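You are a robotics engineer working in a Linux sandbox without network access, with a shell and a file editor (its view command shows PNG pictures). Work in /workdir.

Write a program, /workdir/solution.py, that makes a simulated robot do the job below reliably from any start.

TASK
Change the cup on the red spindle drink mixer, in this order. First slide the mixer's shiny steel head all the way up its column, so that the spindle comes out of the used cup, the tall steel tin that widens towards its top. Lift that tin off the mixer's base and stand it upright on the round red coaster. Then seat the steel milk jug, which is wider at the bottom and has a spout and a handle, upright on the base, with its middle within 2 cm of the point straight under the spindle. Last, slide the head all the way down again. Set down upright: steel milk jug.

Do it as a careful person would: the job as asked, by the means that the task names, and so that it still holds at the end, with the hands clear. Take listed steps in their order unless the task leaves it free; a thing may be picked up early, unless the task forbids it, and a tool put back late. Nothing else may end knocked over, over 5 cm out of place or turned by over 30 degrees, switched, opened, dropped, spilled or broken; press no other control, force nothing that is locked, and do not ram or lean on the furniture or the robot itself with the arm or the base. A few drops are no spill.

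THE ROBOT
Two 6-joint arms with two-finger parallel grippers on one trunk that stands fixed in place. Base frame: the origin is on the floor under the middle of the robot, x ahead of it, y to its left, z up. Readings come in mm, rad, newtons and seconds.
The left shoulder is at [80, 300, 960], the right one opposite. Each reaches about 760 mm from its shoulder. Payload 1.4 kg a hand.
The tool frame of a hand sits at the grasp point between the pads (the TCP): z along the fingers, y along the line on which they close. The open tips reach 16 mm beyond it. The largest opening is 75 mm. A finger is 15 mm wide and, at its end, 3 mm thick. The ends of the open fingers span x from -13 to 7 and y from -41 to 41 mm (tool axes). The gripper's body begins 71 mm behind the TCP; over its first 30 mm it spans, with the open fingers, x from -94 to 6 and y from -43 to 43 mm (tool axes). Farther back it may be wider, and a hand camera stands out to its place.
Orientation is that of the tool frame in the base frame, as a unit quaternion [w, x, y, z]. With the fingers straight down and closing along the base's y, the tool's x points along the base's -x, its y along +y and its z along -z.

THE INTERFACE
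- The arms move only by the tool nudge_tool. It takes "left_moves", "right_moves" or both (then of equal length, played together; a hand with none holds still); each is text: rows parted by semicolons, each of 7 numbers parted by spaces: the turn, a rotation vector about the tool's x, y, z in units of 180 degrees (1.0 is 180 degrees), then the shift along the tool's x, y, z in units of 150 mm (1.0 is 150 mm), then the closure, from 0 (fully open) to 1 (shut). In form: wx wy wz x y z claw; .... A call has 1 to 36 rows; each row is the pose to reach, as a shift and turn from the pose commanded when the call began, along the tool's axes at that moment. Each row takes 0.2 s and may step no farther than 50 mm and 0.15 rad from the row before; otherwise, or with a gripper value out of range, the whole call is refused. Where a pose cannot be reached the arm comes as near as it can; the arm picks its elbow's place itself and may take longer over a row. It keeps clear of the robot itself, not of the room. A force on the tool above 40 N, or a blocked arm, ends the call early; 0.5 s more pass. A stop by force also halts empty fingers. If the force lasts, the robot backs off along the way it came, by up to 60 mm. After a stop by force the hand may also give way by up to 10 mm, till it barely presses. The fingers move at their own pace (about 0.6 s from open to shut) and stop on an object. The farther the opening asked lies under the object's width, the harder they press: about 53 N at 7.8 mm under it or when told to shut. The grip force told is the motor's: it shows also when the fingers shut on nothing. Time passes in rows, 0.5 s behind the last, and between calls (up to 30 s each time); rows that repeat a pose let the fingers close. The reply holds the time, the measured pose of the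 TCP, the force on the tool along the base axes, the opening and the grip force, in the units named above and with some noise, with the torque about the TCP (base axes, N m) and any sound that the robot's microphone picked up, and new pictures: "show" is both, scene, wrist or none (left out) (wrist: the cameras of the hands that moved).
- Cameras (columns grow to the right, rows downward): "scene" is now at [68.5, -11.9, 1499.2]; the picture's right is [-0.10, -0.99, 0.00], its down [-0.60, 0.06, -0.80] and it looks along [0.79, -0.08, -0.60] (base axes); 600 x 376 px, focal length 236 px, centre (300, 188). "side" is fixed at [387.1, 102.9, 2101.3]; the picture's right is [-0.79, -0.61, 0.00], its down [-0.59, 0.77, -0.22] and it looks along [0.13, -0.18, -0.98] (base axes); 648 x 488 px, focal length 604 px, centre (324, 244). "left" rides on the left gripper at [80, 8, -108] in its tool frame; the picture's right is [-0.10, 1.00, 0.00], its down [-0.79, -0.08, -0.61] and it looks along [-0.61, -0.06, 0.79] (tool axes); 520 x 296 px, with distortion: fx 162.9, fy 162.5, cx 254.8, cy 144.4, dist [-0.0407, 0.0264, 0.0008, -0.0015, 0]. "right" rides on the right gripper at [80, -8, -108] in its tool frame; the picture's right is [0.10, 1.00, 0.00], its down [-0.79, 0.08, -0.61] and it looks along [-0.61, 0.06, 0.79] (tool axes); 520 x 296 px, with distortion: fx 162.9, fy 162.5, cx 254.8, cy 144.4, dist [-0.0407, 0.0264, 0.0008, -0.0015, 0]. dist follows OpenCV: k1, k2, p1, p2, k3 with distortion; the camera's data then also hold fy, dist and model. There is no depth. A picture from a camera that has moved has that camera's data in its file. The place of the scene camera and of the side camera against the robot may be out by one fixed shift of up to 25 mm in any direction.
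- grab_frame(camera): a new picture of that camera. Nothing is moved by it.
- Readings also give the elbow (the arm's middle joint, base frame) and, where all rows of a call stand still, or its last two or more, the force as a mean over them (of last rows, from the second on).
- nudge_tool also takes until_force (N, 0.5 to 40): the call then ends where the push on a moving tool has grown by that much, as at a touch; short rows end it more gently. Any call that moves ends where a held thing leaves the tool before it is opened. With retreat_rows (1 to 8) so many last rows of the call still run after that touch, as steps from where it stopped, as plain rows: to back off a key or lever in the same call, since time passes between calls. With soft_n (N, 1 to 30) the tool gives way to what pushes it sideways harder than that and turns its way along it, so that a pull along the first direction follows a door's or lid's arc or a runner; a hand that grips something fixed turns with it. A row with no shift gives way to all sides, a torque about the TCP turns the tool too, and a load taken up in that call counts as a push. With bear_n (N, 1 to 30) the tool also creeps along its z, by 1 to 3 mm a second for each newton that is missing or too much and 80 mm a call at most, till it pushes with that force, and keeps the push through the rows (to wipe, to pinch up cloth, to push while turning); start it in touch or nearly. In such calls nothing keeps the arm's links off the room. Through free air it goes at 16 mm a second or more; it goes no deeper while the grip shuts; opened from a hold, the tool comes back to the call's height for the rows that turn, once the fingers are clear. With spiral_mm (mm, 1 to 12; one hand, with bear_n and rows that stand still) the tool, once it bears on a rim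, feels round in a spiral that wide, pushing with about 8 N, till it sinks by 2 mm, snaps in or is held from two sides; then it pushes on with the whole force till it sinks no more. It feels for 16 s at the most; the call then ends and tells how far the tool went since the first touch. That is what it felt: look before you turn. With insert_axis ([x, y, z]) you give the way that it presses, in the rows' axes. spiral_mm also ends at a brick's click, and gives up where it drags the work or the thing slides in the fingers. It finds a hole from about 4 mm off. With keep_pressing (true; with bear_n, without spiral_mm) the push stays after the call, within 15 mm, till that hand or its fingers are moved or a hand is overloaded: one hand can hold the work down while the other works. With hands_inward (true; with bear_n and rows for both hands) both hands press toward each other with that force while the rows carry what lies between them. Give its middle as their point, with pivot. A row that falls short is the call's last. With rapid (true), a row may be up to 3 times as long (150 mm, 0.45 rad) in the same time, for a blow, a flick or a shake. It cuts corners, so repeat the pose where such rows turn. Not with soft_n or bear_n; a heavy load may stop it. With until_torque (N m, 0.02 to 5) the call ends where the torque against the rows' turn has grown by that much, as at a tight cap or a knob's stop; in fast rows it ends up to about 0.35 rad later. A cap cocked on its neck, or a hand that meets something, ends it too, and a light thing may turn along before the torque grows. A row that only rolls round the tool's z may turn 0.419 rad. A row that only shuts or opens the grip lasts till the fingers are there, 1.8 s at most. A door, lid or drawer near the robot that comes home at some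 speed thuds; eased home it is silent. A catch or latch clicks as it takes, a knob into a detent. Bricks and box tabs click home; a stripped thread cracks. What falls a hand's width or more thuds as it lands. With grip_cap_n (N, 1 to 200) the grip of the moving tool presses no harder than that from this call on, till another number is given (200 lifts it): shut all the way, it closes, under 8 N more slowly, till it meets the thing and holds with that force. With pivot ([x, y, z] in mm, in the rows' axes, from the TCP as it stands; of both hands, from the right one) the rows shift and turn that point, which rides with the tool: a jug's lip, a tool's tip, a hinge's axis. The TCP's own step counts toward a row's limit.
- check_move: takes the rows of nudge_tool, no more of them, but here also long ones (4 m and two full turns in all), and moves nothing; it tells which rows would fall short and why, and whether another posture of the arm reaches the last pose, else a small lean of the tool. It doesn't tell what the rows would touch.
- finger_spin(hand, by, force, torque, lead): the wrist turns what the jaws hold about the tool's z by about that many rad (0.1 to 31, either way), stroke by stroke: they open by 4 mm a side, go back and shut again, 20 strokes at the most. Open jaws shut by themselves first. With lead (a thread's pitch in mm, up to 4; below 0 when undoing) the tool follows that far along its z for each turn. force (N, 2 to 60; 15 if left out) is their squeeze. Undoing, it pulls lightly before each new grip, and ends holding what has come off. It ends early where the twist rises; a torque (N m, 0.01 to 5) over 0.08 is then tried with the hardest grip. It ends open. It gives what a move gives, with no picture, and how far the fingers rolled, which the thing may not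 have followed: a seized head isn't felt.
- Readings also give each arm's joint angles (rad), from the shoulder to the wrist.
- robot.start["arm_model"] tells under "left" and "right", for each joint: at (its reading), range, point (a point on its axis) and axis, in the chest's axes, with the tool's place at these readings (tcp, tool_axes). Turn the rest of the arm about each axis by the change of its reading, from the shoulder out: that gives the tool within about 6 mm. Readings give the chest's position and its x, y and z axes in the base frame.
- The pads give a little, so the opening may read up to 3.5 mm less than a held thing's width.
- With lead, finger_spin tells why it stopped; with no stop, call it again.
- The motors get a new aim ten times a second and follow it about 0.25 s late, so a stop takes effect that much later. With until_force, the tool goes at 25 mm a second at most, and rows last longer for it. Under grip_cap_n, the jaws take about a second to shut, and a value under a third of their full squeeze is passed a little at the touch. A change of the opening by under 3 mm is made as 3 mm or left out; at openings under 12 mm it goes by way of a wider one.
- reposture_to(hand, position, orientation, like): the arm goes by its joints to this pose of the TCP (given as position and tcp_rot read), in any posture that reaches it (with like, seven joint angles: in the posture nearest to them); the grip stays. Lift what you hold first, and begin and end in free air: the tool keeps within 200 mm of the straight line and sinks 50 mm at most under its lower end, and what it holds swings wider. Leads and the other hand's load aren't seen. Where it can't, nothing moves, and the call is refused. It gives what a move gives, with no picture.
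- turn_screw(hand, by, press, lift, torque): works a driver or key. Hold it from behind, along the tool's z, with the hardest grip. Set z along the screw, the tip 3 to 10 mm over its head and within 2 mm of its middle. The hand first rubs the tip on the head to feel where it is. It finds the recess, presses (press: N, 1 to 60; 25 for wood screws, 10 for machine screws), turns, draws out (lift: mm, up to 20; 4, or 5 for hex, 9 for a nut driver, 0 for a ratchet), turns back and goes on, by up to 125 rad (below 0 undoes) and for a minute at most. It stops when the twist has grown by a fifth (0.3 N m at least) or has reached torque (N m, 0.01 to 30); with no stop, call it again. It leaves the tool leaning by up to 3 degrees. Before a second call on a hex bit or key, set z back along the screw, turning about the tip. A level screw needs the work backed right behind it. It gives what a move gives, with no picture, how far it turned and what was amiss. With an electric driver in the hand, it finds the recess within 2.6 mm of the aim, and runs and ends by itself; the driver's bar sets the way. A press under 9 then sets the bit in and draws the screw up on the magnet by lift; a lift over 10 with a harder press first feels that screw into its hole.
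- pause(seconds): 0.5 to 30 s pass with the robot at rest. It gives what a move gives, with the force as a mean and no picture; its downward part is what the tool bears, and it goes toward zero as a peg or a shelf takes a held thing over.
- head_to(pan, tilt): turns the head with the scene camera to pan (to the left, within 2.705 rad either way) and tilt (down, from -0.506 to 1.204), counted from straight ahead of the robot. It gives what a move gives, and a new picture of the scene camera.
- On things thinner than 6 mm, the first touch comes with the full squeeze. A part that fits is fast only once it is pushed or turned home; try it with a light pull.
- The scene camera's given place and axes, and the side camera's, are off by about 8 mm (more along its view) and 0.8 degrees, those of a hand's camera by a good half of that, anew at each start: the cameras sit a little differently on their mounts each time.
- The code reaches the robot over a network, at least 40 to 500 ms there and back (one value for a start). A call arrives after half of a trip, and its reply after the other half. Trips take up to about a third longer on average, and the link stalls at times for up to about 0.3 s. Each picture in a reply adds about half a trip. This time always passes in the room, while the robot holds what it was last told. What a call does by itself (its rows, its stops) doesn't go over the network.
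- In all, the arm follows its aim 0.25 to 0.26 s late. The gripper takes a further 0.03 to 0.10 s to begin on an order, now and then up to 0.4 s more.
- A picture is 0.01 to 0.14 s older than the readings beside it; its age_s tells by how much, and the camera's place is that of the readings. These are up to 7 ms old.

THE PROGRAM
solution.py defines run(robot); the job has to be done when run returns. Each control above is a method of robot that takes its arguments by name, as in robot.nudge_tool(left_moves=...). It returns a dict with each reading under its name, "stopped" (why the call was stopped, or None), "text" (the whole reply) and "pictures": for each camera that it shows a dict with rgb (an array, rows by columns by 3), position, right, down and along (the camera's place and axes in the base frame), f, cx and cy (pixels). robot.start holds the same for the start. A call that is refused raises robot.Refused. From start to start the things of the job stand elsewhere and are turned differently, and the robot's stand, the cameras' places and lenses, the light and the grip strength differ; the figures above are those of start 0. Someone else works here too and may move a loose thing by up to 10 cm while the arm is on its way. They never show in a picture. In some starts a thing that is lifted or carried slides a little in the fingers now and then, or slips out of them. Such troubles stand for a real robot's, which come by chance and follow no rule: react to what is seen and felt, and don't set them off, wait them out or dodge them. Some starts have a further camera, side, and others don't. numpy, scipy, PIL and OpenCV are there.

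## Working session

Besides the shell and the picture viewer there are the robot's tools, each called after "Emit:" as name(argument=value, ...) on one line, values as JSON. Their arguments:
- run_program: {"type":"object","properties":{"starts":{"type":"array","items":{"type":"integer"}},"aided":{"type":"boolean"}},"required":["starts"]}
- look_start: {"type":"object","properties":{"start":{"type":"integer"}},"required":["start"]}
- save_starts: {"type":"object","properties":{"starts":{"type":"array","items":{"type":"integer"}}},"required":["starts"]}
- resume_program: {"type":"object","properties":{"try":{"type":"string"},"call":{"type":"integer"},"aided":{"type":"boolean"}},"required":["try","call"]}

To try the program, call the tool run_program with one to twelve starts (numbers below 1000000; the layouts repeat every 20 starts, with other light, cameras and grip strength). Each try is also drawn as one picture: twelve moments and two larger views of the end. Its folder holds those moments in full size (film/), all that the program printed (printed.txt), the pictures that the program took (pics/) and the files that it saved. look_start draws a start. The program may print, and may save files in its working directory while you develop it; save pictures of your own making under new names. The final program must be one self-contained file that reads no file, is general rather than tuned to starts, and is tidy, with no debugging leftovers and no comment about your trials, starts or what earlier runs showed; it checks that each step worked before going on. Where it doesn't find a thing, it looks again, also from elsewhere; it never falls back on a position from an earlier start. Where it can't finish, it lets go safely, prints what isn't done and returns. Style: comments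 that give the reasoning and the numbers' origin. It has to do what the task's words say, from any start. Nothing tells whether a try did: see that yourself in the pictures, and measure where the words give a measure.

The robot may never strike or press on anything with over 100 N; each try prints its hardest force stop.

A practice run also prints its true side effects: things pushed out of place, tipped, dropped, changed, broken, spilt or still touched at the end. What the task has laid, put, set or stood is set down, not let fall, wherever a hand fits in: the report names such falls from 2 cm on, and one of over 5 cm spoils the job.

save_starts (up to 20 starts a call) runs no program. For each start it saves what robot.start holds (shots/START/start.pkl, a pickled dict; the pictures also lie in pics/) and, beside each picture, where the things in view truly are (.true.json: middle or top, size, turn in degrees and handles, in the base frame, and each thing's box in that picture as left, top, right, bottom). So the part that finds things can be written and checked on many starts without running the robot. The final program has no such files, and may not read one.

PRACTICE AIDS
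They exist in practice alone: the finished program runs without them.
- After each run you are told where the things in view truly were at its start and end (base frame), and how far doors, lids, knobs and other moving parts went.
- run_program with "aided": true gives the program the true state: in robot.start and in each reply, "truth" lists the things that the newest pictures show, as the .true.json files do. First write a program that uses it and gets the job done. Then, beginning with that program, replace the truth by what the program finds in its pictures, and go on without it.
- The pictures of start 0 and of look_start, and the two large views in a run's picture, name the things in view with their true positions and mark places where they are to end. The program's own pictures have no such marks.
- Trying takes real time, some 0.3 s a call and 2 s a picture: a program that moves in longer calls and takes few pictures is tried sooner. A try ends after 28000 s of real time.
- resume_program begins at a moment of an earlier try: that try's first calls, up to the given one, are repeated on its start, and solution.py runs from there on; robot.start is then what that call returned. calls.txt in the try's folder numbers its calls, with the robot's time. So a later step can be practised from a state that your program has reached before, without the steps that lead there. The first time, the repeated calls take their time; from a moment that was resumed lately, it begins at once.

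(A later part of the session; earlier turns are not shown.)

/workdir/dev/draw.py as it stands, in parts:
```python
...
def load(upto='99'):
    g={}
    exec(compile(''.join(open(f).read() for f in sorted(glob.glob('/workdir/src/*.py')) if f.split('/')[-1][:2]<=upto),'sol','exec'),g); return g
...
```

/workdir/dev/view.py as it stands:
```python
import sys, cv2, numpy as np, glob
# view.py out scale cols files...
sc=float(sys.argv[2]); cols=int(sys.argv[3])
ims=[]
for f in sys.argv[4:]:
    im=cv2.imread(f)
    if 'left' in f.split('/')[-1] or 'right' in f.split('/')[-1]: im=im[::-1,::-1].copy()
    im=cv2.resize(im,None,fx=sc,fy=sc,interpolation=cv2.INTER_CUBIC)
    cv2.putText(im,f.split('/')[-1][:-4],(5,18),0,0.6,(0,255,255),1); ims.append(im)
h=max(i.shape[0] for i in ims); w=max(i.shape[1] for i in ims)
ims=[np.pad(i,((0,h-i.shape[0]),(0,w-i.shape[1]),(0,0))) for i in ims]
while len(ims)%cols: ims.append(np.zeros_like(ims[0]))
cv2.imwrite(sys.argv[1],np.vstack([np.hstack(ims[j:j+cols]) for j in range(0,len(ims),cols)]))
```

Emit:
run_program(starts=[212,213,214,215,216,217,218,219,220,221], aided=false)

```text
start 212: the program ran to its end; ended at 318 s after 132 calls; force stops 0; side effects: none; picture: runs/025_start212/film.png
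truly, at the start (base frame, mm): mixer head middle [634.0, -190.0, 1215.0], slid to -0.0 (shut 0.0, open 120.0); mixing tin middle [620.0, -190.0, 985.0], turned 0.0 degrees; cork coaster middle [472.0, 216.0, 902.0], turned -17.0 degrees; steel milk jug middle [547.0, -28.0, 955.0], turned 0.0 degrees; drink mixer base top [620.0, -190.0, 920.0], turned -90.0 degrees; mixer spindle middle [620.0, -190.0, 1038.0], turned to 0.0 degrees (shut 0.0, open 360.0); drink mixer middle [655.0, -190.0, 1116.0], turned -90.0 degrees; rocks glass middle [730.0, 210.0, 943.0], turned 0.0 degrees
truly, at the end (base frame, mm): mixer head middle [634.0, -190.0, 1215.0], slid to -0.0 (shut 0.0, open 120.0); mixing tin middle [475.0, 217.0, 970.0], turned 28.0 degrees; cork coaster middle [472.0, 216.0, 902.0], turned -17.0 degrees; steel milk jug middle [627.0, -187.0, 975.0], turned 4.0 degrees; drink mixer base top [620.0, -190.0, 920.0], turned -90.0 degrees; mixer spindle middle [620.0, -190.0, 1038.0], turned to 0.0 degrees (shut 0.0, open 360.0)
truly, parts that move: mixer head slides from 0 (shut) to 120 (open) mm: -0 at the start, -0 to 120 on the way, -0 at the end; mixer spindle turns from 0 (shut) to 360 (open) degrees: 0 at the start, 0 to 0 on the way, 0 at the end; garnish drawer slides from 0 (shut) to 400 (open) mm: 0 at the start, 0 to 0 on the way, 0 at the end; mixer speed knob turns from 0 (shut) to 120 (open) degrees: 0 at the start, 0 to 0 on the way, 0 at the end; press ram slides from 0 (shut) to 75 (open) mm: -0 at the start, -0 to -0 on the way, -0 at the end
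Done.

start 213: the program ran to its end; ended at 464 s after 220 calls; force stops 0; side effects: none; picture: runs/025_start213/film.png
truly, at the start (base frame, mm): mixer head middle [684.0, -290.0, 1215.0], slid to -0.0 (shut 0.0, open 120.0); mixing tin middle [670.0, -290.0, 985.0], turned 0.0 degrees; cork coaster middle [535.0, 203.0, 902.0], turned 24.0 degrees; steel milk jug middle [641.0, -43.0, 955.0], turned 0.0 degrees; drink mixer base top [670.0, -290.0, 920.0], turned -90.0 degrees; mixer spindle middle [670.0, -290.0, 1038.0], turned to 0.0 degrees (shut 0.0, open 360.0); drink mixer middle [705.0, -290.0, 1116.0], turned -90.0 degrees; mixer speed knob middle [760.0, -345.0, 933.0], turned to 0.0 degrees (shut 0.0, open 120.0); garnish drawer middle [692.0, -76.0, 751.0], slid to 0.0 (shut 0.0, open 400.0); rocks glass middle [800.0, 330.0, 943.0], turned 0.0 degrees; rocks glass middle [780.0, 110.0, 943.0], turned 0.0 degrees; lime half middle [795.0, -100.0, 926.0], turned 0.0 degrees
truly, at the end (base frame, mm): mixer head middle [684.0, -290.0, 1215.0], slid to -0.0 (shut 0.0, open 120.0); mixing tin middle [537.0, 202.0, 970.0], turned 62.0 degrees; cork coaster middle [535.0, 203.0, 902.0], turned 24.0 degrees; steel milk jug middle [680.0, -290.0, 975.0], turned 4.0 degrees; drink mixer base top [670.0, -290.0, 920.0], turned -90.0 degrees; mixer spindle middle [670.0, -290.0, 1038.0], turned to -0.0 degrees (shut 0.0, open 360.0)
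truly, parts that move: mixer head slides from 0 (shut) to 120 (open) mm: -0 at the start, -0 to 120 on the way, -0 at the end; mixer spindle turns from 0 (shut) to 360 (open) degrees: 0 at the start, 0 to 0 on the way, -0 at the end; mixer speed knob turns from 0 (shut) to 120 (open) degrees: 0 at the start, 0 to 0 on the way, 0 at the end; garnish drawer slides from 0 (shut) to 400 (open) mm: 0 at the start, 0 to 0 on the way, 0 at the end; press ram slides from 0 (shut) to 75 (open) mm: -0 at the start, -0 to -0 on the way, -0 at the end
Trouble: the right arm was stopped: stopped in row 8 (right hand): the held thing left the tool; the commanded pose is now the measured one.
Trouble: the right arm was stopped: stopped in row 9 (right hand): the held thing left the tool; the commanded pose is now the measured one.
Done.

start 214: the program ran to its end; ended at 425 s after 159 calls; force stops 0; side effects: mixing tin tipped; mixing tin was dropped, not set down; mixing tin was let fall 5 cm into its place; picture: runs/025_start214/film.png
truly, at the start (base frame, mm): mixer head middle [734.0, -190.0, 1215.0], slid to -0.0 (shut 0.0, open 120.0); mixing tin middle [720.0, -190.0, 985.0], turned 0.0 degrees; cork coaster middle [607.0, 223.0, 902.0], turned -49.0 degrees; steel milk jug middle [584.0, 67.0, 955.0], turned 0.0 degrees; drink mixer base top [720.0, -190.0, 920.0], turned -90.0 degrees; mixer spindle middle [720.0, -190.0, 1038.0], turned to 0.0 degrees (shut 0.0, open 360.0); drink mixer middle [755.0, -190.0, 1116.0], turned -90.0 degrees; rocks glass middle [830.0, 210.0, 943.0], turned 0.0 degrees
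truly, at the end (base frame, mm): mixer head middle [734.0, -190.0, 1334.0], slid to 119.6 (shut 0.0, open 120.0); mixing tin middle [609.0, -121.0, 936.0], turned -31.0 degrees; cork coaster middle [607.0, 223.0, 902.0], turned -49.0 degrees; steel milk jug middle [584.0, 67.0, 955.0], turned 0.0 degrees; drink mixer base top [720.0, -190.0, 920.0], turned -90.0 degrees; mixer spindle middle [720.0, -190.0, 1157.0], turned to -0.0 degrees (shut 0.0, open 360.0)
truly, parts that move: mixer head slides from 0 (shut) to 120 (open) mm: -0 at the start, -0 to 120 on the way, 119.6 at the end; mixer spindle turns from 0 (shut) to 360 (open) degrees: 0 at the start, 0 to 0 on the way, -0 at the end; mixer speed knob turns from 0 (shut) to 120 (open) degrees: 0 at the start, 0 to 0 on the way, 0 at the end; garnish drawer slides from 0 (shut) to 400 (open) mm: 0 at the start, 0 to 0 on the way, 0 at the end
Trouble: the right hand's camera doesn't show the tin where it stood.
Trouble: the left arm was stopped: stopped in row 11 (left hand): the held thing left the tool; the commanded pose is now the measured one.
Trouble: no picture shows the tin.
Trouble: no picture shows the tin.
Trouble: no picture shows the tin.
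Trouble: no picture shows the tin.
Not done: stand the tin on the coaster; seat the jug under the spindle; slide the head down.

start 215: the program ran to its end; ended at 400 s after 165 calls; force stops 0; side effects: none; picture: runs/025_start215/film.png
truly, at the start (base frame, mm): mixer head middle [684.0, -190.0, 1215.0], slid to -0.0 (shut 0.0, open 120.0); mixing tin middle [670.0, -190.0, 985.0], turned 0.0 degrees; cork coaster middle [550.0, 237.0, 902.0], turned -57.0 degrees; steel milk jug middle [615.0, 71.0, 955.0], turned 0.0 degrees; drink mixer base top [670.0, -190.0, 920.0], turned -90.0 degrees; mixer spindle middle [670.0, -190.0, 1038.0], turned to 0.0 degrees (shut 0.0, open 360.0); mixer speed knob middle [760.0, -245.0, 933.0], turned to 0.0 degrees (shut 0.0, open 120.0); drink mixer middle [705.0, -190.0, 1116.0], turned -90.0 degrees; rocks glass middle [780.0, 210.0, 943.0], turned 0.0 degrees; garnish drawer middle [692.0, 24.0, 751.0], slid to 0.0 (shut 0.0, open 400.0); rocks glass middle [800.0, 430.0, 943.0], turned 0.0 degrees
truly, at the end (base frame, mm): mixer head middle [684.0, -190.0, 1215.0], slid to -0.0 (shut 0.0, open 120.0); mixing tin middle [558.0, 240.0, 970.0], turned 33.0 degrees; cork coaster middle [550.0, 237.0, 902.0], turned -57.0 degrees; steel milk jug middle [685.0, -188.0, 975.0], turned 0.0 degrees; drink mixer base top [670.0, -190.0, 920.0], turned -90.0 degrees; mixer spindle middle [670.0, -190.0, 1038.0], turned to 0.0 degrees (shut 0.0, open 360.0)
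truly, parts that move: mixer head slides from 0 (shut) to 120 (open) mm: -0 at the start, -0 to 120 on the way, -0 at the end; mixer spindle turns from 0 (shut) to 360 (open) degrees: 0 at the start, 0 to 0 on the way, 0 at the end; mixer speed knob turns from 0 (shut) to 120 (open) degrees: 0 at the start, 0 to 0 on the way, 0 at the end; garnish drawer slides from 0 (shut) to 400 (open) mm: 0 at the start, 0 to 0 on the way, 0 at the end; press ram slides from 0 (shut) to 75 (open) mm: -0 at the start, -0 to -0 on the way, -0 at the end
Done.

start 216: the program ran to its end; ended at 506 s after 230 calls; force stops 0; side effects: none; picture: runs/025_start216/film.png
truly, at the start (base frame, mm): mixer head middle [734.0, -240.0, 1215.0], slid to -0.0 (shut 0.0, open 120.0); mixing tin middle [720.0, -240.0, 985.0], turned 0.0 degrees; cork coaster middle [588.0, 240.0, 902.0], turned 40.0 degrees; steel milk jug middle [619.0, 11.0, 955.0], turned 0.0 degrees; drink mixer base top [720.0, -240.0, 920.0], turned -90.0 degrees; mixer spindle middle [720.0, -240.0, 1038.0], turned to 0.0 degrees (shut 0.0, open 360.0); drink mixer middle [755.0, -240.0, 1116.0], turned -90.0 degrees
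truly, at the end (base frame, mm): mixer head middle [734.0, -240.0, 1215.0], slid to -0.0 (shut 0.0, open 120.0); mixing tin middle [593.0, 236.0, 970.0], turned 57.0 degrees; cork coaster middle [588.0, 240.0, 902.0], turned 40.0 degrees; steel milk jug middle [731.0, -242.0, 975.0], turned 8.0 degrees; drink mixer base top [720.0, -240.0, 920.0], turned -90.0 degrees
truly, parts that move: mixer head slides from 0 (shut) to 120 (open) mm: -0 at the start, -0 to 120 on the way, -0 at the end; mixer spindle turns from 0 (shut) to 360 (open) degrees: 0 at the start, 0 to 0 on the way, 0 at the end; mixer speed knob turns from 0 (shut) to 120 (open) degrees: 0 at the start, 0 to 0 on the way, 0 at the end; garnish drawer slides from 0 (shut) to 400 (open) mm: 0 at the start, 0 to 0 on the way, 0 at the end; press ram slides from 0 (shut) to 75 (open) mm: -0 at the start, -0 to -0 on the way, -0 at the end
Done.

start 217: the program ran to its end; ended at 282 s after 133 calls; force stops 0; side effects: none; picture: runs/025_start217/film.png
truly, at the start (base frame, mm): mixer head middle [634.0, -190.0, 1215.0], slid to -0.0 (shut 0.0, open 120.0); mixing tin middle [620.0, -190.0, 985.0], turned 0.0 degrees; cork coaster middle [518.0, 156.0, 902.0], turned 23.0 degrees; steel milk jug middle [601.0, -30.0, 955.0], turned 0.0 degrees; drink mixer base top [620.0, -190.0, 920.0], turned -90.0 degrees; mixer spindle middle [620.0, -190.0, 1038.0], turned to 0.0 degrees (shut 0.0, open 360.0); mixer speed knob middle [710.0, -245.0, 933.0], turned to 0.0 degrees (shut 0.0, open 120.0); drink mixer middle [655.0, -190.0, 1116.0], turned -90.0 degrees; rocks glass middle [730.0, 210.0, 943.0], turned 0.0 degrees
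truly, at the end (base frame, mm): mixer head middle [634.0, -190.0, 1215.0], slid to -0.0 (shut 0.0, open 120.0); mixing tin middle [520.0, 161.0, 970.0], turned 30.0 degrees; cork coaster middle [518.0, 156.0, 902.0], turned 23.0 degrees; steel milk jug middle [633.0, -189.0, 975.0], turned 10.0 degrees; drink mixer base top [620.0, -190.0, 920.0], turned -90.0 degrees; mixer spindle middle [620.0, -190.0, 1038.0], turned to 0.0 degrees (shut 0.0, open 360.0)
truly, parts that move: mixer head slides from 0 (shut) to 120 (open) mm: -0 at the start, -0 to 120 on the way, -0 at the end; mixer spindle turns from 0 (shut) to 360 (open) degrees: 0 at the start, 0 to 0 on the way, 0 at the end; mixer speed knob turns from 0 (shut) to 120 (open) degrees: 0 at the start, 0 to 0 on the way, 0 at the end; garnish drawer slides from 0 (shut) to 400 (open) mm: 0 at the start, 0 to 0 on the way, 0 at the end; press ram slides from 0 (shut) to 75 (open) mm: -0 at the start, -0 to -0 on the way, -0 at the end
Done.

start 218: the program ran to its end; ended at 369 s after 176 calls; force stops 0; side effects: none; picture: runs/025_start218/film.png
truly, at the start (base frame, mm): mixer head middle [734.0, -240.0, 1215.0], slid to -0.0 (shut 0.0, open 120.0); mixing tin middle [720.0, -240.0, 985.0], turned 0.0 degrees; cork coaster middle [681.0, 168.0, 902.0], turned 32.0 degrees; steel milk jug middle [624.0, -14.0, 955.0], turned 0.0 degrees; drink mixer base top [720.0, -240.0, 920.0], turned -90.0 degrees; mixer spindle middle [720.0, -240.0, 1038.0], turned to 0.0 degrees (shut 0.0, open 360.0); drink mixer middle [755.0, -240.0, 1116.0], turned -90.0 degrees
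truly, at the end (base frame, mm): mixer head middle [734.0, -240.0, 1215.0], slid to -0.0 (shut 0.0, open 120.0); mixing tin middle [689.0, 173.0, 970.0], turned 72.0 degrees; cork coaster middle [681.0, 168.0, 902.0], turned 32.0 degrees; steel milk jug middle [731.0, -237.0, 975.0], turned 0.0 degrees; drink mixer base top [720.0, -240.0, 920.0], turned -90.0 degrees; mixer spindle middle [720.0, -240.0, 1038.0], turned to 0.0 degrees (shut 0.0, open 360.0)
truly, parts that move: mixer head slides from 0 (shut) to 120 (open) mm: -0 at the start, -0 to 120 on the way, -0 at the end; mixer spindle turns from 0 (shut) to 360 (open) degrees: 0 at the start, 0 to 0 on the way, 0 at the end; mixer speed knob turns from 0 (shut) to 120 (open) degrees: 0 at the start, 0 to 0 on the way, 0 at the end; garnish drawer slides from 0 (shut) to 400 (open) mm: 0 at the start, 0 to 0 on the way, 0 at the end; press ram slides from 0 (shut) to 75 (open) mm: -0 at the start, -0 to -0 on the way, -0 at the end; ice crusher crank turns from 0 (shut) to 360 (open) degrees: -0 at the start, -0 to -0 on the way, -0 at the end
Done.

start 219: the program ran to its end; ended at 402 s after 171 calls; force stops 0; side effects: none; picture: runs/025_start219/film.png
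truly, at the start (base frame, mm): mixer head middle [684.0, -190.0, 1215.0], slid to -0.0 (shut 0.0, open 120.0); mixing tin middle [670.0, -190.0, 985.0], turned 0.0 degrees; cork coaster middle [522.0, 323.0, 902.0], turned 78.0 degrees; steel milk jug middle [622.0, 95.0, 955.0], turned 0.0 degrees; drink mixer base top [670.0, -190.0, 920.0], turned -90.0 degrees; mixer spindle middle [670.0, -190.0, 1038.0], turned to 0.0 degrees (shut 0.0, open 360.0); mixer speed knob middle [760.0, -245.0, 933.0], turned to 0.0 degrees (shut 0.0, open 120.0); drink mixer middle [705.0, -190.0, 1116.0], turned -90.0 degrees; rocks glass middle [780.0, 210.0, 943.0], turned 0.0 degrees; garnish drawer middle [692.0, 24.0, 751.0], slid to 0.0 (shut 0.0, open 400.0); rocks glass middle [800.0, 430.0, 943.0], turned 0.0 degrees
truly, at the end (base frame, mm): mixer head middle [684.0, -190.0, 1215.0], slid to -0.0 (shut 0.0, open 120.0); mixing tin middle [530.0, 325.0, 970.0], turned 21.0 degrees; cork coaster middle [522.0, 323.0, 902.0], turned 78.0 degrees; steel milk jug middle [684.0, -189.0, 975.0], turned -9.0 degrees; drink mixer base top [670.0, -190.0, 920.0], turned -90.0 degrees; mixer spindle middle [670.0, -190.0, 1038.0], turned to -0.0 degrees (shut 0.0, open 360.0)
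truly, parts that move: mixer head slides from 0 (shut) to 120 (open) mm: -0 at the start, -0 to 120 on the way, -0 at the end; mixer spindle turns from 0 (shut) to 360 (open) degrees: 0 at the start, 0 to 0 on the way, -0 at the end; mixer speed knob turns from 0 (shut) to 120 (open) degrees: 0 at the start, 0 to 0 on the way, 0 at the end; garnish drawer slides from 0 (shut) to 400 (open) mm: 0 at the start, 0 to 0 on the way, 0 at the end; press ram slides from 0 (shut) to 75 (open) mm: -0 at the start, -0 to -0 on the way, -0 at the end
Done.

start 220: the program ran to its end; ended at 392 s after 166 calls; force stops 0; side effects: none; picture: runs/025_start220/film.png
truly, at the start (base frame, mm): mixer head middle [684.0, -140.0, 1215.0], slid to -0.0 (shut 0.0, open 120.0); mixing tin middle [670.0, -140.0, 985.0], turned 0.0 degrees; cork coaster middle [617.0, 191.0, 902.0], turned 111.0 degrees; steel milk jug middle [534.0, 72.0, 955.0], turned 0.0 degrees; drink mixer base top [670.0, -140.0, 920.0], turned -90.0 degrees; mixer spindle middle [670.0, -140.0, 1038.0], turned to 0.0 degrees (shut 0.0, open 360.0); rocks glass middle [780.0, 260.0, 943.0], turned 0.0 degrees; garnish drawer middle [692.0, 74.0, 751.0], slid to 0.0 (shut 0.0, open 400.0); drink mixer middle [705.0, -140.0, 1116.0], turned -90.0 degrees; lime half middle [795.0, 125.0, 926.0], turned 0.0 degrees; rocks glass middle [800.0, 480.0, 943.0], turned 0.0 degrees
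truly, at the end (base frame, mm): mixer head middle [684.0, -140.0, 1215.0], slid to -0.0 (shut 0.0, open 120.0); mixing tin middle [623.0, 190.0, 970.0], turned 27.0 degrees; cork coaster middle [617.0, 191.0, 902.0], turned 111.0 degrees; steel milk jug middle [680.0, -146.0, 975.0], turned -41.0 degrees; drink mixer base top [670.0, -140.0, 920.0], turned -90.0 degrees
truly, parts that move: mixer head slides from 0 (shut) to 120 (open) mm: -0 at the start, -0 to 120 on the way, -0 at the end; mixer spindle turns from 0 (shut) to 360 (open) degrees: 0 at the start, 0 to 0 on the way, -0 at the end; garnish drawer slides from 0 (shut) to 400 (open) mm: 0 at the start, 0 to 0 on the way, 0 at the end; mixer speed knob turns from 0 (shut) to 120 (open) degrees: 0 at the start, 0 to 0 on the way, 0 at the end; press ram slides from 0 (shut) to 75 (open) mm: -0 at the start, -0 to -0 on the way, -0 at the end
Done.

start 221: the program ran to its end; ended at 444 s after 191 calls; force stops 0; side effects: none; picture: runs/025_start221/film.png
truly, at the start (base frame, mm): mixer head middle [684.0, -190.0, 1215.0], slid to -0.0 (shut 0.0, open 120.0); mixing tin middle [670.0, -190.0, 985.0], turned 0.0 degrees; cork coaster middle [673.0, 238.0, 902.0], turned -86.0 degrees; steel milk jug middle [531.0, 51.0, 955.0], turned 0.0 degrees; drink mixer base top [670.0, -190.0, 920.0], turned -90.0 degrees; mixer spindle middle [670.0, -190.0, 1038.0], turned to 0.0 degrees (shut 0.0, open 360.0); drink mixer middle [705.0, -190.0, 1116.0], turned -90.0 degrees; rocks glass middle [780.0, 210.0, 943.0], turned 0.0 degrees; garnish drawer middle [692.0, 24.0, 751.0], slid to 0.0 (shut 0.0, open 400.0); rocks glass middle [800.0, 430.0, 943.0], turned 0.0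 degrees
truly, at the end (base frame, mm): mixer head middle [684.0, -190.0, 1215.0], slid to -0.0 (shut 0.0, open 120.0); mixing tin middle [673.0, 240.0, 970.0], turned 46.0 degrees; cork coaster middle [673.0, 238.0, 902.0], turned -86.0 degrees; steel milk jug middle [681.0, -189.0, 975.0], turned -4.0 degrees; drink mixer base top [670.0, -190.0, 920.0], turned -90.0 degrees; mixer spindle middle [670.0, -190.0, 1038.0], turned to 0.0 degrees (shut 0.0, open 360.0)
truly, parts that move: mixer head slides from 0 (shut) to 120 (open) mm: -0 at the start, -0 to 120 on the way, -0 at the end; mixer spindle turns from 0 (shut) to 360 (open) degrees: 0 at the start, 0 to 0 on the way, 0 at the end; garnish drawer slides from 0 (shut) to 400 (open) mm: 0 at the start, 0 to 0 on the way, 0 at the end; mixer speed knob turns from 0 (shut) to 120 (open) degrees: 0 at the start, 0 to 0 on the way, 0 at the end; press ram slides from 0 (shut) to 75 (open) mm: -0 at the start, -0 to -0 on the way, -0 at the end; ice crusher crank turns from 0 (shut) to 360 (open) degrees: -0 at the start, -0 to -0 on the way, -0 at the end
Trouble: the right arm was stopped: stopped in row 5 (right hand): the held thing left the tool; the commanded pose is now the measured one.
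Done.
```

```bash
cd /workdir; cp solution.py dev/solution_run025.py; ls runs/025_start214/pics/*.png | xargs -n1 basename | tr '\n' ' '
```

```text
000_left.png 000_right.png 000_scene.png 000_side.png 006_scene.png 009_right.png 013_right.png 037_scene.png 039_left.png 045_right.png 048_right.png 051_right.png 055_scene.png 058_right.png 061_right.png 063_right.png 077_right.png 083_scene.png 085_scene.png 086_right.png 087_scene.png 100_right.png 104_scene.png 107_left.png 109_left.png 111_left.png 114_left.png 126_left.png 134_scene.png 135_scene.png 136_scene.png 138_left.png 140_left.png 143_right.png 146_right.png 148_scene.png 149_scene.png 150_scene.png 152_left.png 154_left.png 157_right.png 160_right.png 162_scene.png 163_scene.png 164_scene.png 166_left.png 168_left.png 171_right.png 174_right.png 176_scene.png 177_scene.png 178_scene.png 180_left.png 182_left.png 185_right.png 187_right.png 
```

View /workdir/runs/025_start214/film.png

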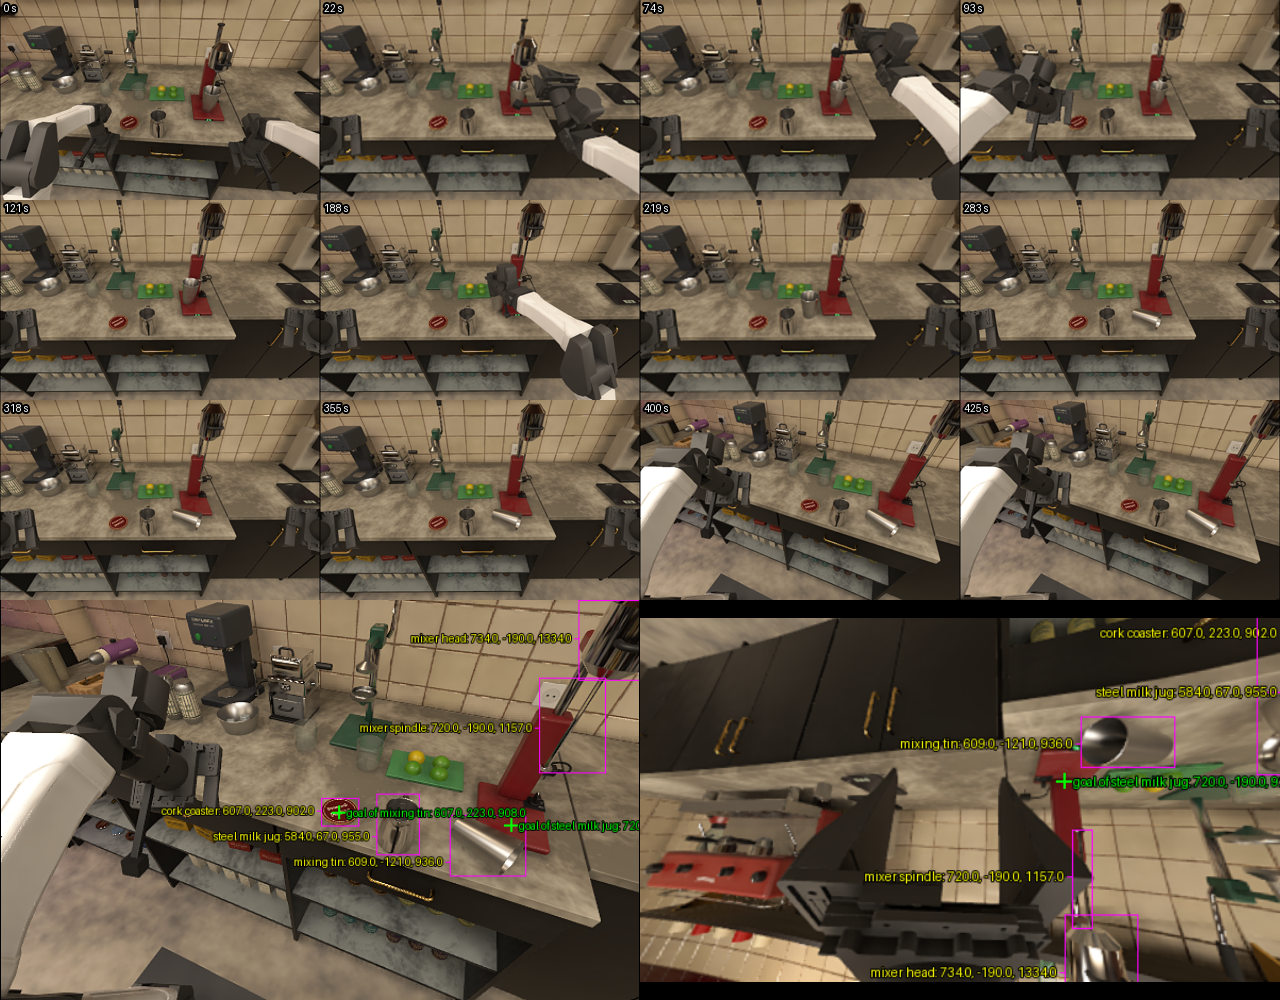

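```bash
cd /workdir; python3 - <<'E'
import json,numpy as np
for n in ('077_right','114_left','126_left'):
    J=json.load(open(f'runs/025_start214/pics/{n}.json')); a=np.array(J['along']); print(n,np.round(J['position']), 'cam pitch',np.degrees(np.arcsin(-a[2])).round(1),'yaw',np.degrees(np.arctan2(a[1],a[0])).round(1))
E
sed -n 88,118p runs/025_start214/calls.txt | awk '{printf "%s:%s%s ", $1,$2,substr($4,1,1)}'; python3 dev/view.py /tmp/v.png 1.2 2 runs/025_start214/pics/{077_right,114_left,126_left,104_scene}.png
```

```text
077_right [ 619. -179. 1007.] cam pitch -16.3 yaw 27.4
114_left [ 490.  -14. 1064.] cam pitch -20.4 yaw -22.2
126_left [ 523.  -26. 1026.] cam pitch -20.4 yaw -24.8
88:245.1g 89:248.0n 90:248.4g 91:251.0n 92:252.3n 93:254.4n 94:255.7n 95:257.6n 96:259.9n 97:261.2n 98:262.4n 99:263.7n 100:265.0n 101:265.4g 102:269.6n 103:270.9n 104:272.8n 105:275.6n 106:277.1n 107:281.3n 108:282.6h 109:286.0h 110:289.1h 111:292.8n 112:293.1g 113:296.5n 114:296.9g 115:301.8n 116:304.3n 117:304.6g 118:308.1n 
```

View /tmp/v.png

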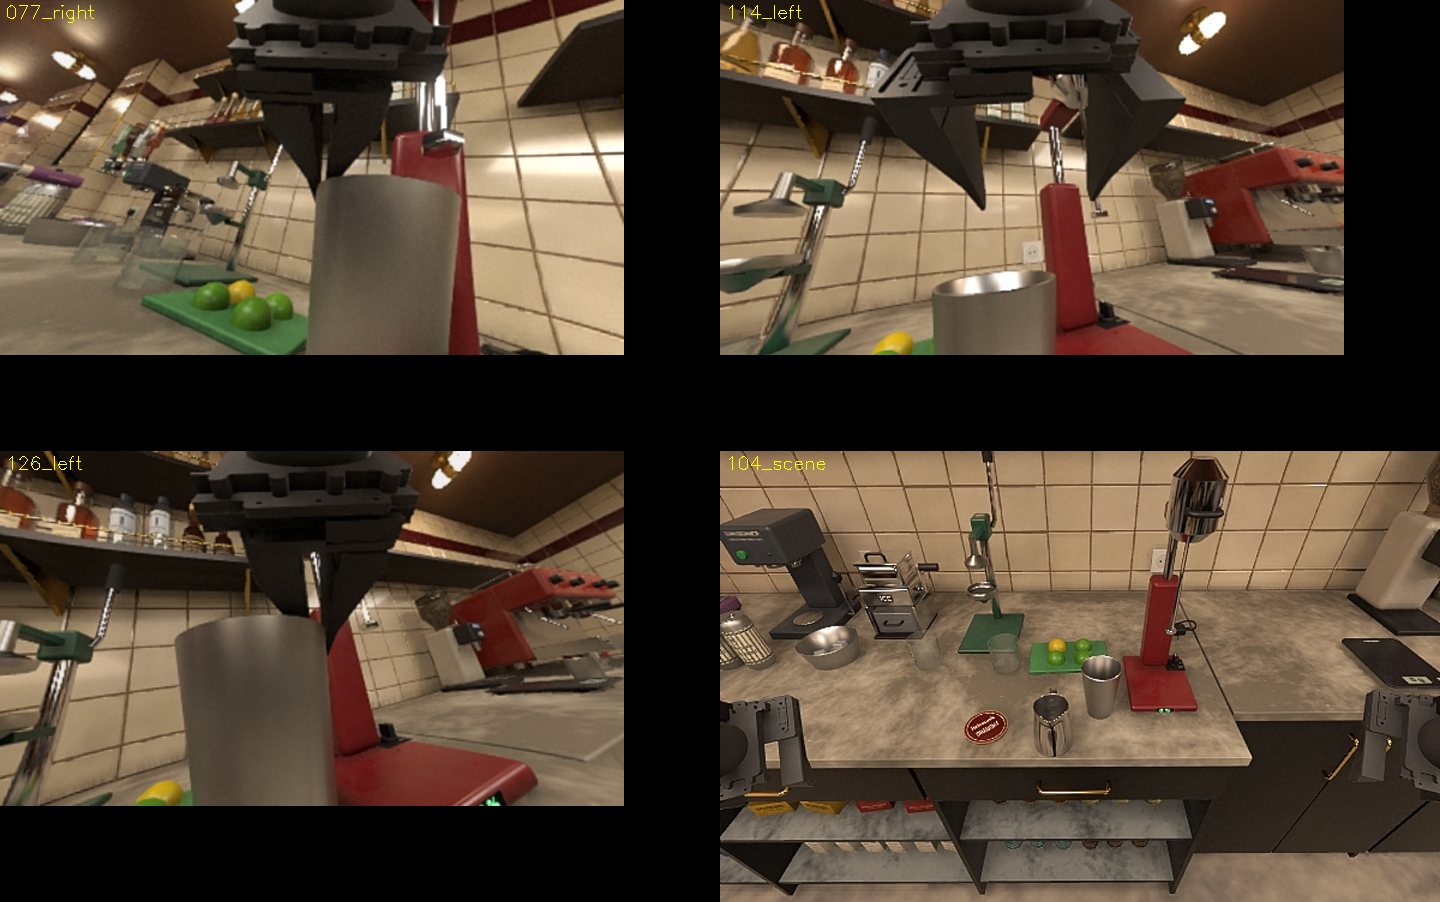

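```bash
cd /workdir; for s in 213 221 216; do echo $s; python3 - <<E
import json,numpy as np,glob
out=[]
for f in sorted(glob.glob('runs/025_start$s/pics/*.json')):
    n=f.split('/')[-1][:-5]
    if 'scene' in n: out.append(n[:3]+'S'); continue
    if n[:3]=='000': continue
    J=json.load(open(f)); a=np.array(J['along']); p=np.round(J['position']).astype(int)
    out.append(f"{n[:5]}({p[0]},{p[1]},{p[2]};{np.degrees(np.arcsin(-a[2]))+37.6:.0f})")
print(' '.join(out))
E
done
```

```text
213
000S 006S 009_r(345,-306,1142;51) 012_r(406,-213,1178;26) 032S 034_l(210,208,1142;50) 040_r(389,-235,1147;52) 043_r(380,-299,1142;56) 046_r(498,-336,1042;29) 055_r(547,-341,1019;29) 057S 059S 063S 065S 066_r(453,-71,1005;28) 067S 080_r(317,-157,1143;53) 084S 087_l(265,215,1140;48) 089_l(246,265,1145;47) 092_l(275,214,1146;47) 094_l(407,181,1112;42) 102_l(442,168,1064;41) 105S 107S 108_l(412,274,1066;41) 109S 119_l(244,266,1142;45) 122S 124_r(340,-118,1143;54) 127_r(388,-250,1142;54) 129_r(359,-162,1143;55) 131_r(481,-114,1058;40) 134_r(484,-119,968;24) 147S 149_r(340,-123,1142;53) 152_r(377,-303,1138;54) 154_r(342,-118,1138;53) 157_r(472,-94,1053;39) 160_r(472,-96,967;24) 171_r(510,-87,981;24) 179S 181_r(331,-184,1138;55) 183_r(384,-302,1135;55) 186_r(340,-177,1131;55) 189_r(474,-150,1050;39) 195_r(474,-152,966;25) 206_r(509,-144,976;25) 208S 211S 212_r(543,-308,996;24) 213S 227_r(378,-308,1139;54) 231S 233_r(377,-303,1142;55) 235_r(410,-213,1293;27) 252S
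221
000S 006S 009_r(373,-196,1142;50) 012_r(394,-120,1192;24) 037S 039_l(376,244,1143;50) 045_r(372,-199,1139;50) 048_r(371,-196,1140;51) 051_r(493,-234,1038;21) 065S 068_r(367,-204,1144;51) 070_r(380,-250,1143;51) 074_r(508,-264,1039;20) 082_r(560,-255,1015;21) 084S 086S 088S 089_r(565,-73,1008;20) 090S 104_r(376,-137,1140;50) 108S 110_l(400,201,1146;52) 113_l(390,303,1142;52) 115_l(401,211,1146;51) 117_l(542,166,1065;26) 127_l(575,148,1013;21) 131S 134S 135_l(556,316,1018;21) 136S 150_l(384,314,1143;50) 153S 155_r(232,-68,1141;52) 158_r(386,-246,1145;50) 160_r(236,-66,1144;52) 162_r(362,-14,1085;46) 165_r(363,-20,973;22) 175_r(402,0,982;21) 177S 180S 182S 183_r(541,-217,1003;19) 184S 195_r(379,-250,1142;50) 199S 201_r(366,-197,1144;52) 203_r(394,-118,1307;25) 222S
216
000S 006S 009_r(411,-248,1144;49) 013_r(438,-158,1183;22) 038S 040_l(298,254,1141;51) 046_r(413,-247,1144;48) 049_r(411,-245,1142;49) 052_r(539,-281,1052;24) 061_r(587,-283,1034;24) 063S 065S 066_r(461,-199,1025;24) 067S 080_r(290,-226,1144;49) 083S 086_r(295,-228,1144;50) 088_r(296,-228,1144;50) 091_r(435,-216,1110;44) 099_r(472,-208,1061;44) 102S 103_r(459,-210,1055;45) 104S 115_r(299,-227,1142;49) 118S 120_r(297,-229,1144;50) 123_r(297,-229,1145;50) 125_r(434,-219,1110;44) 132_r(469,-211,1065;44) 135S 136_r(458,-212,1064;44) 137S 148_r(293,-227,1145;49) 151S 153_l(310,47,1146;49) 156_l(296,305,1144;50) 158_l(342,85,1149;49) 160_l(472,21,1067;25) 168_l(506,-1,1027;24) 170S 172S 174S 175_l(466,302,1027;24) 176S 187_l(294,304,1140;49) 191S 193_r(318,-94,1146;49) 195_r(418,-298,1147;48) 198_r(312,-73,1147;49) 201_r(440,-21,1064;34) 207_r(438,-19,981;19) 215_r(476,-10,990;20) 218S 221S 224S 225_r(588,-268,1009;18) 226S 238_r(413,-295,1145;48) 242S 244_r(407,-250,1147;49) 246_r(438,-162,1305;22) 263S
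```

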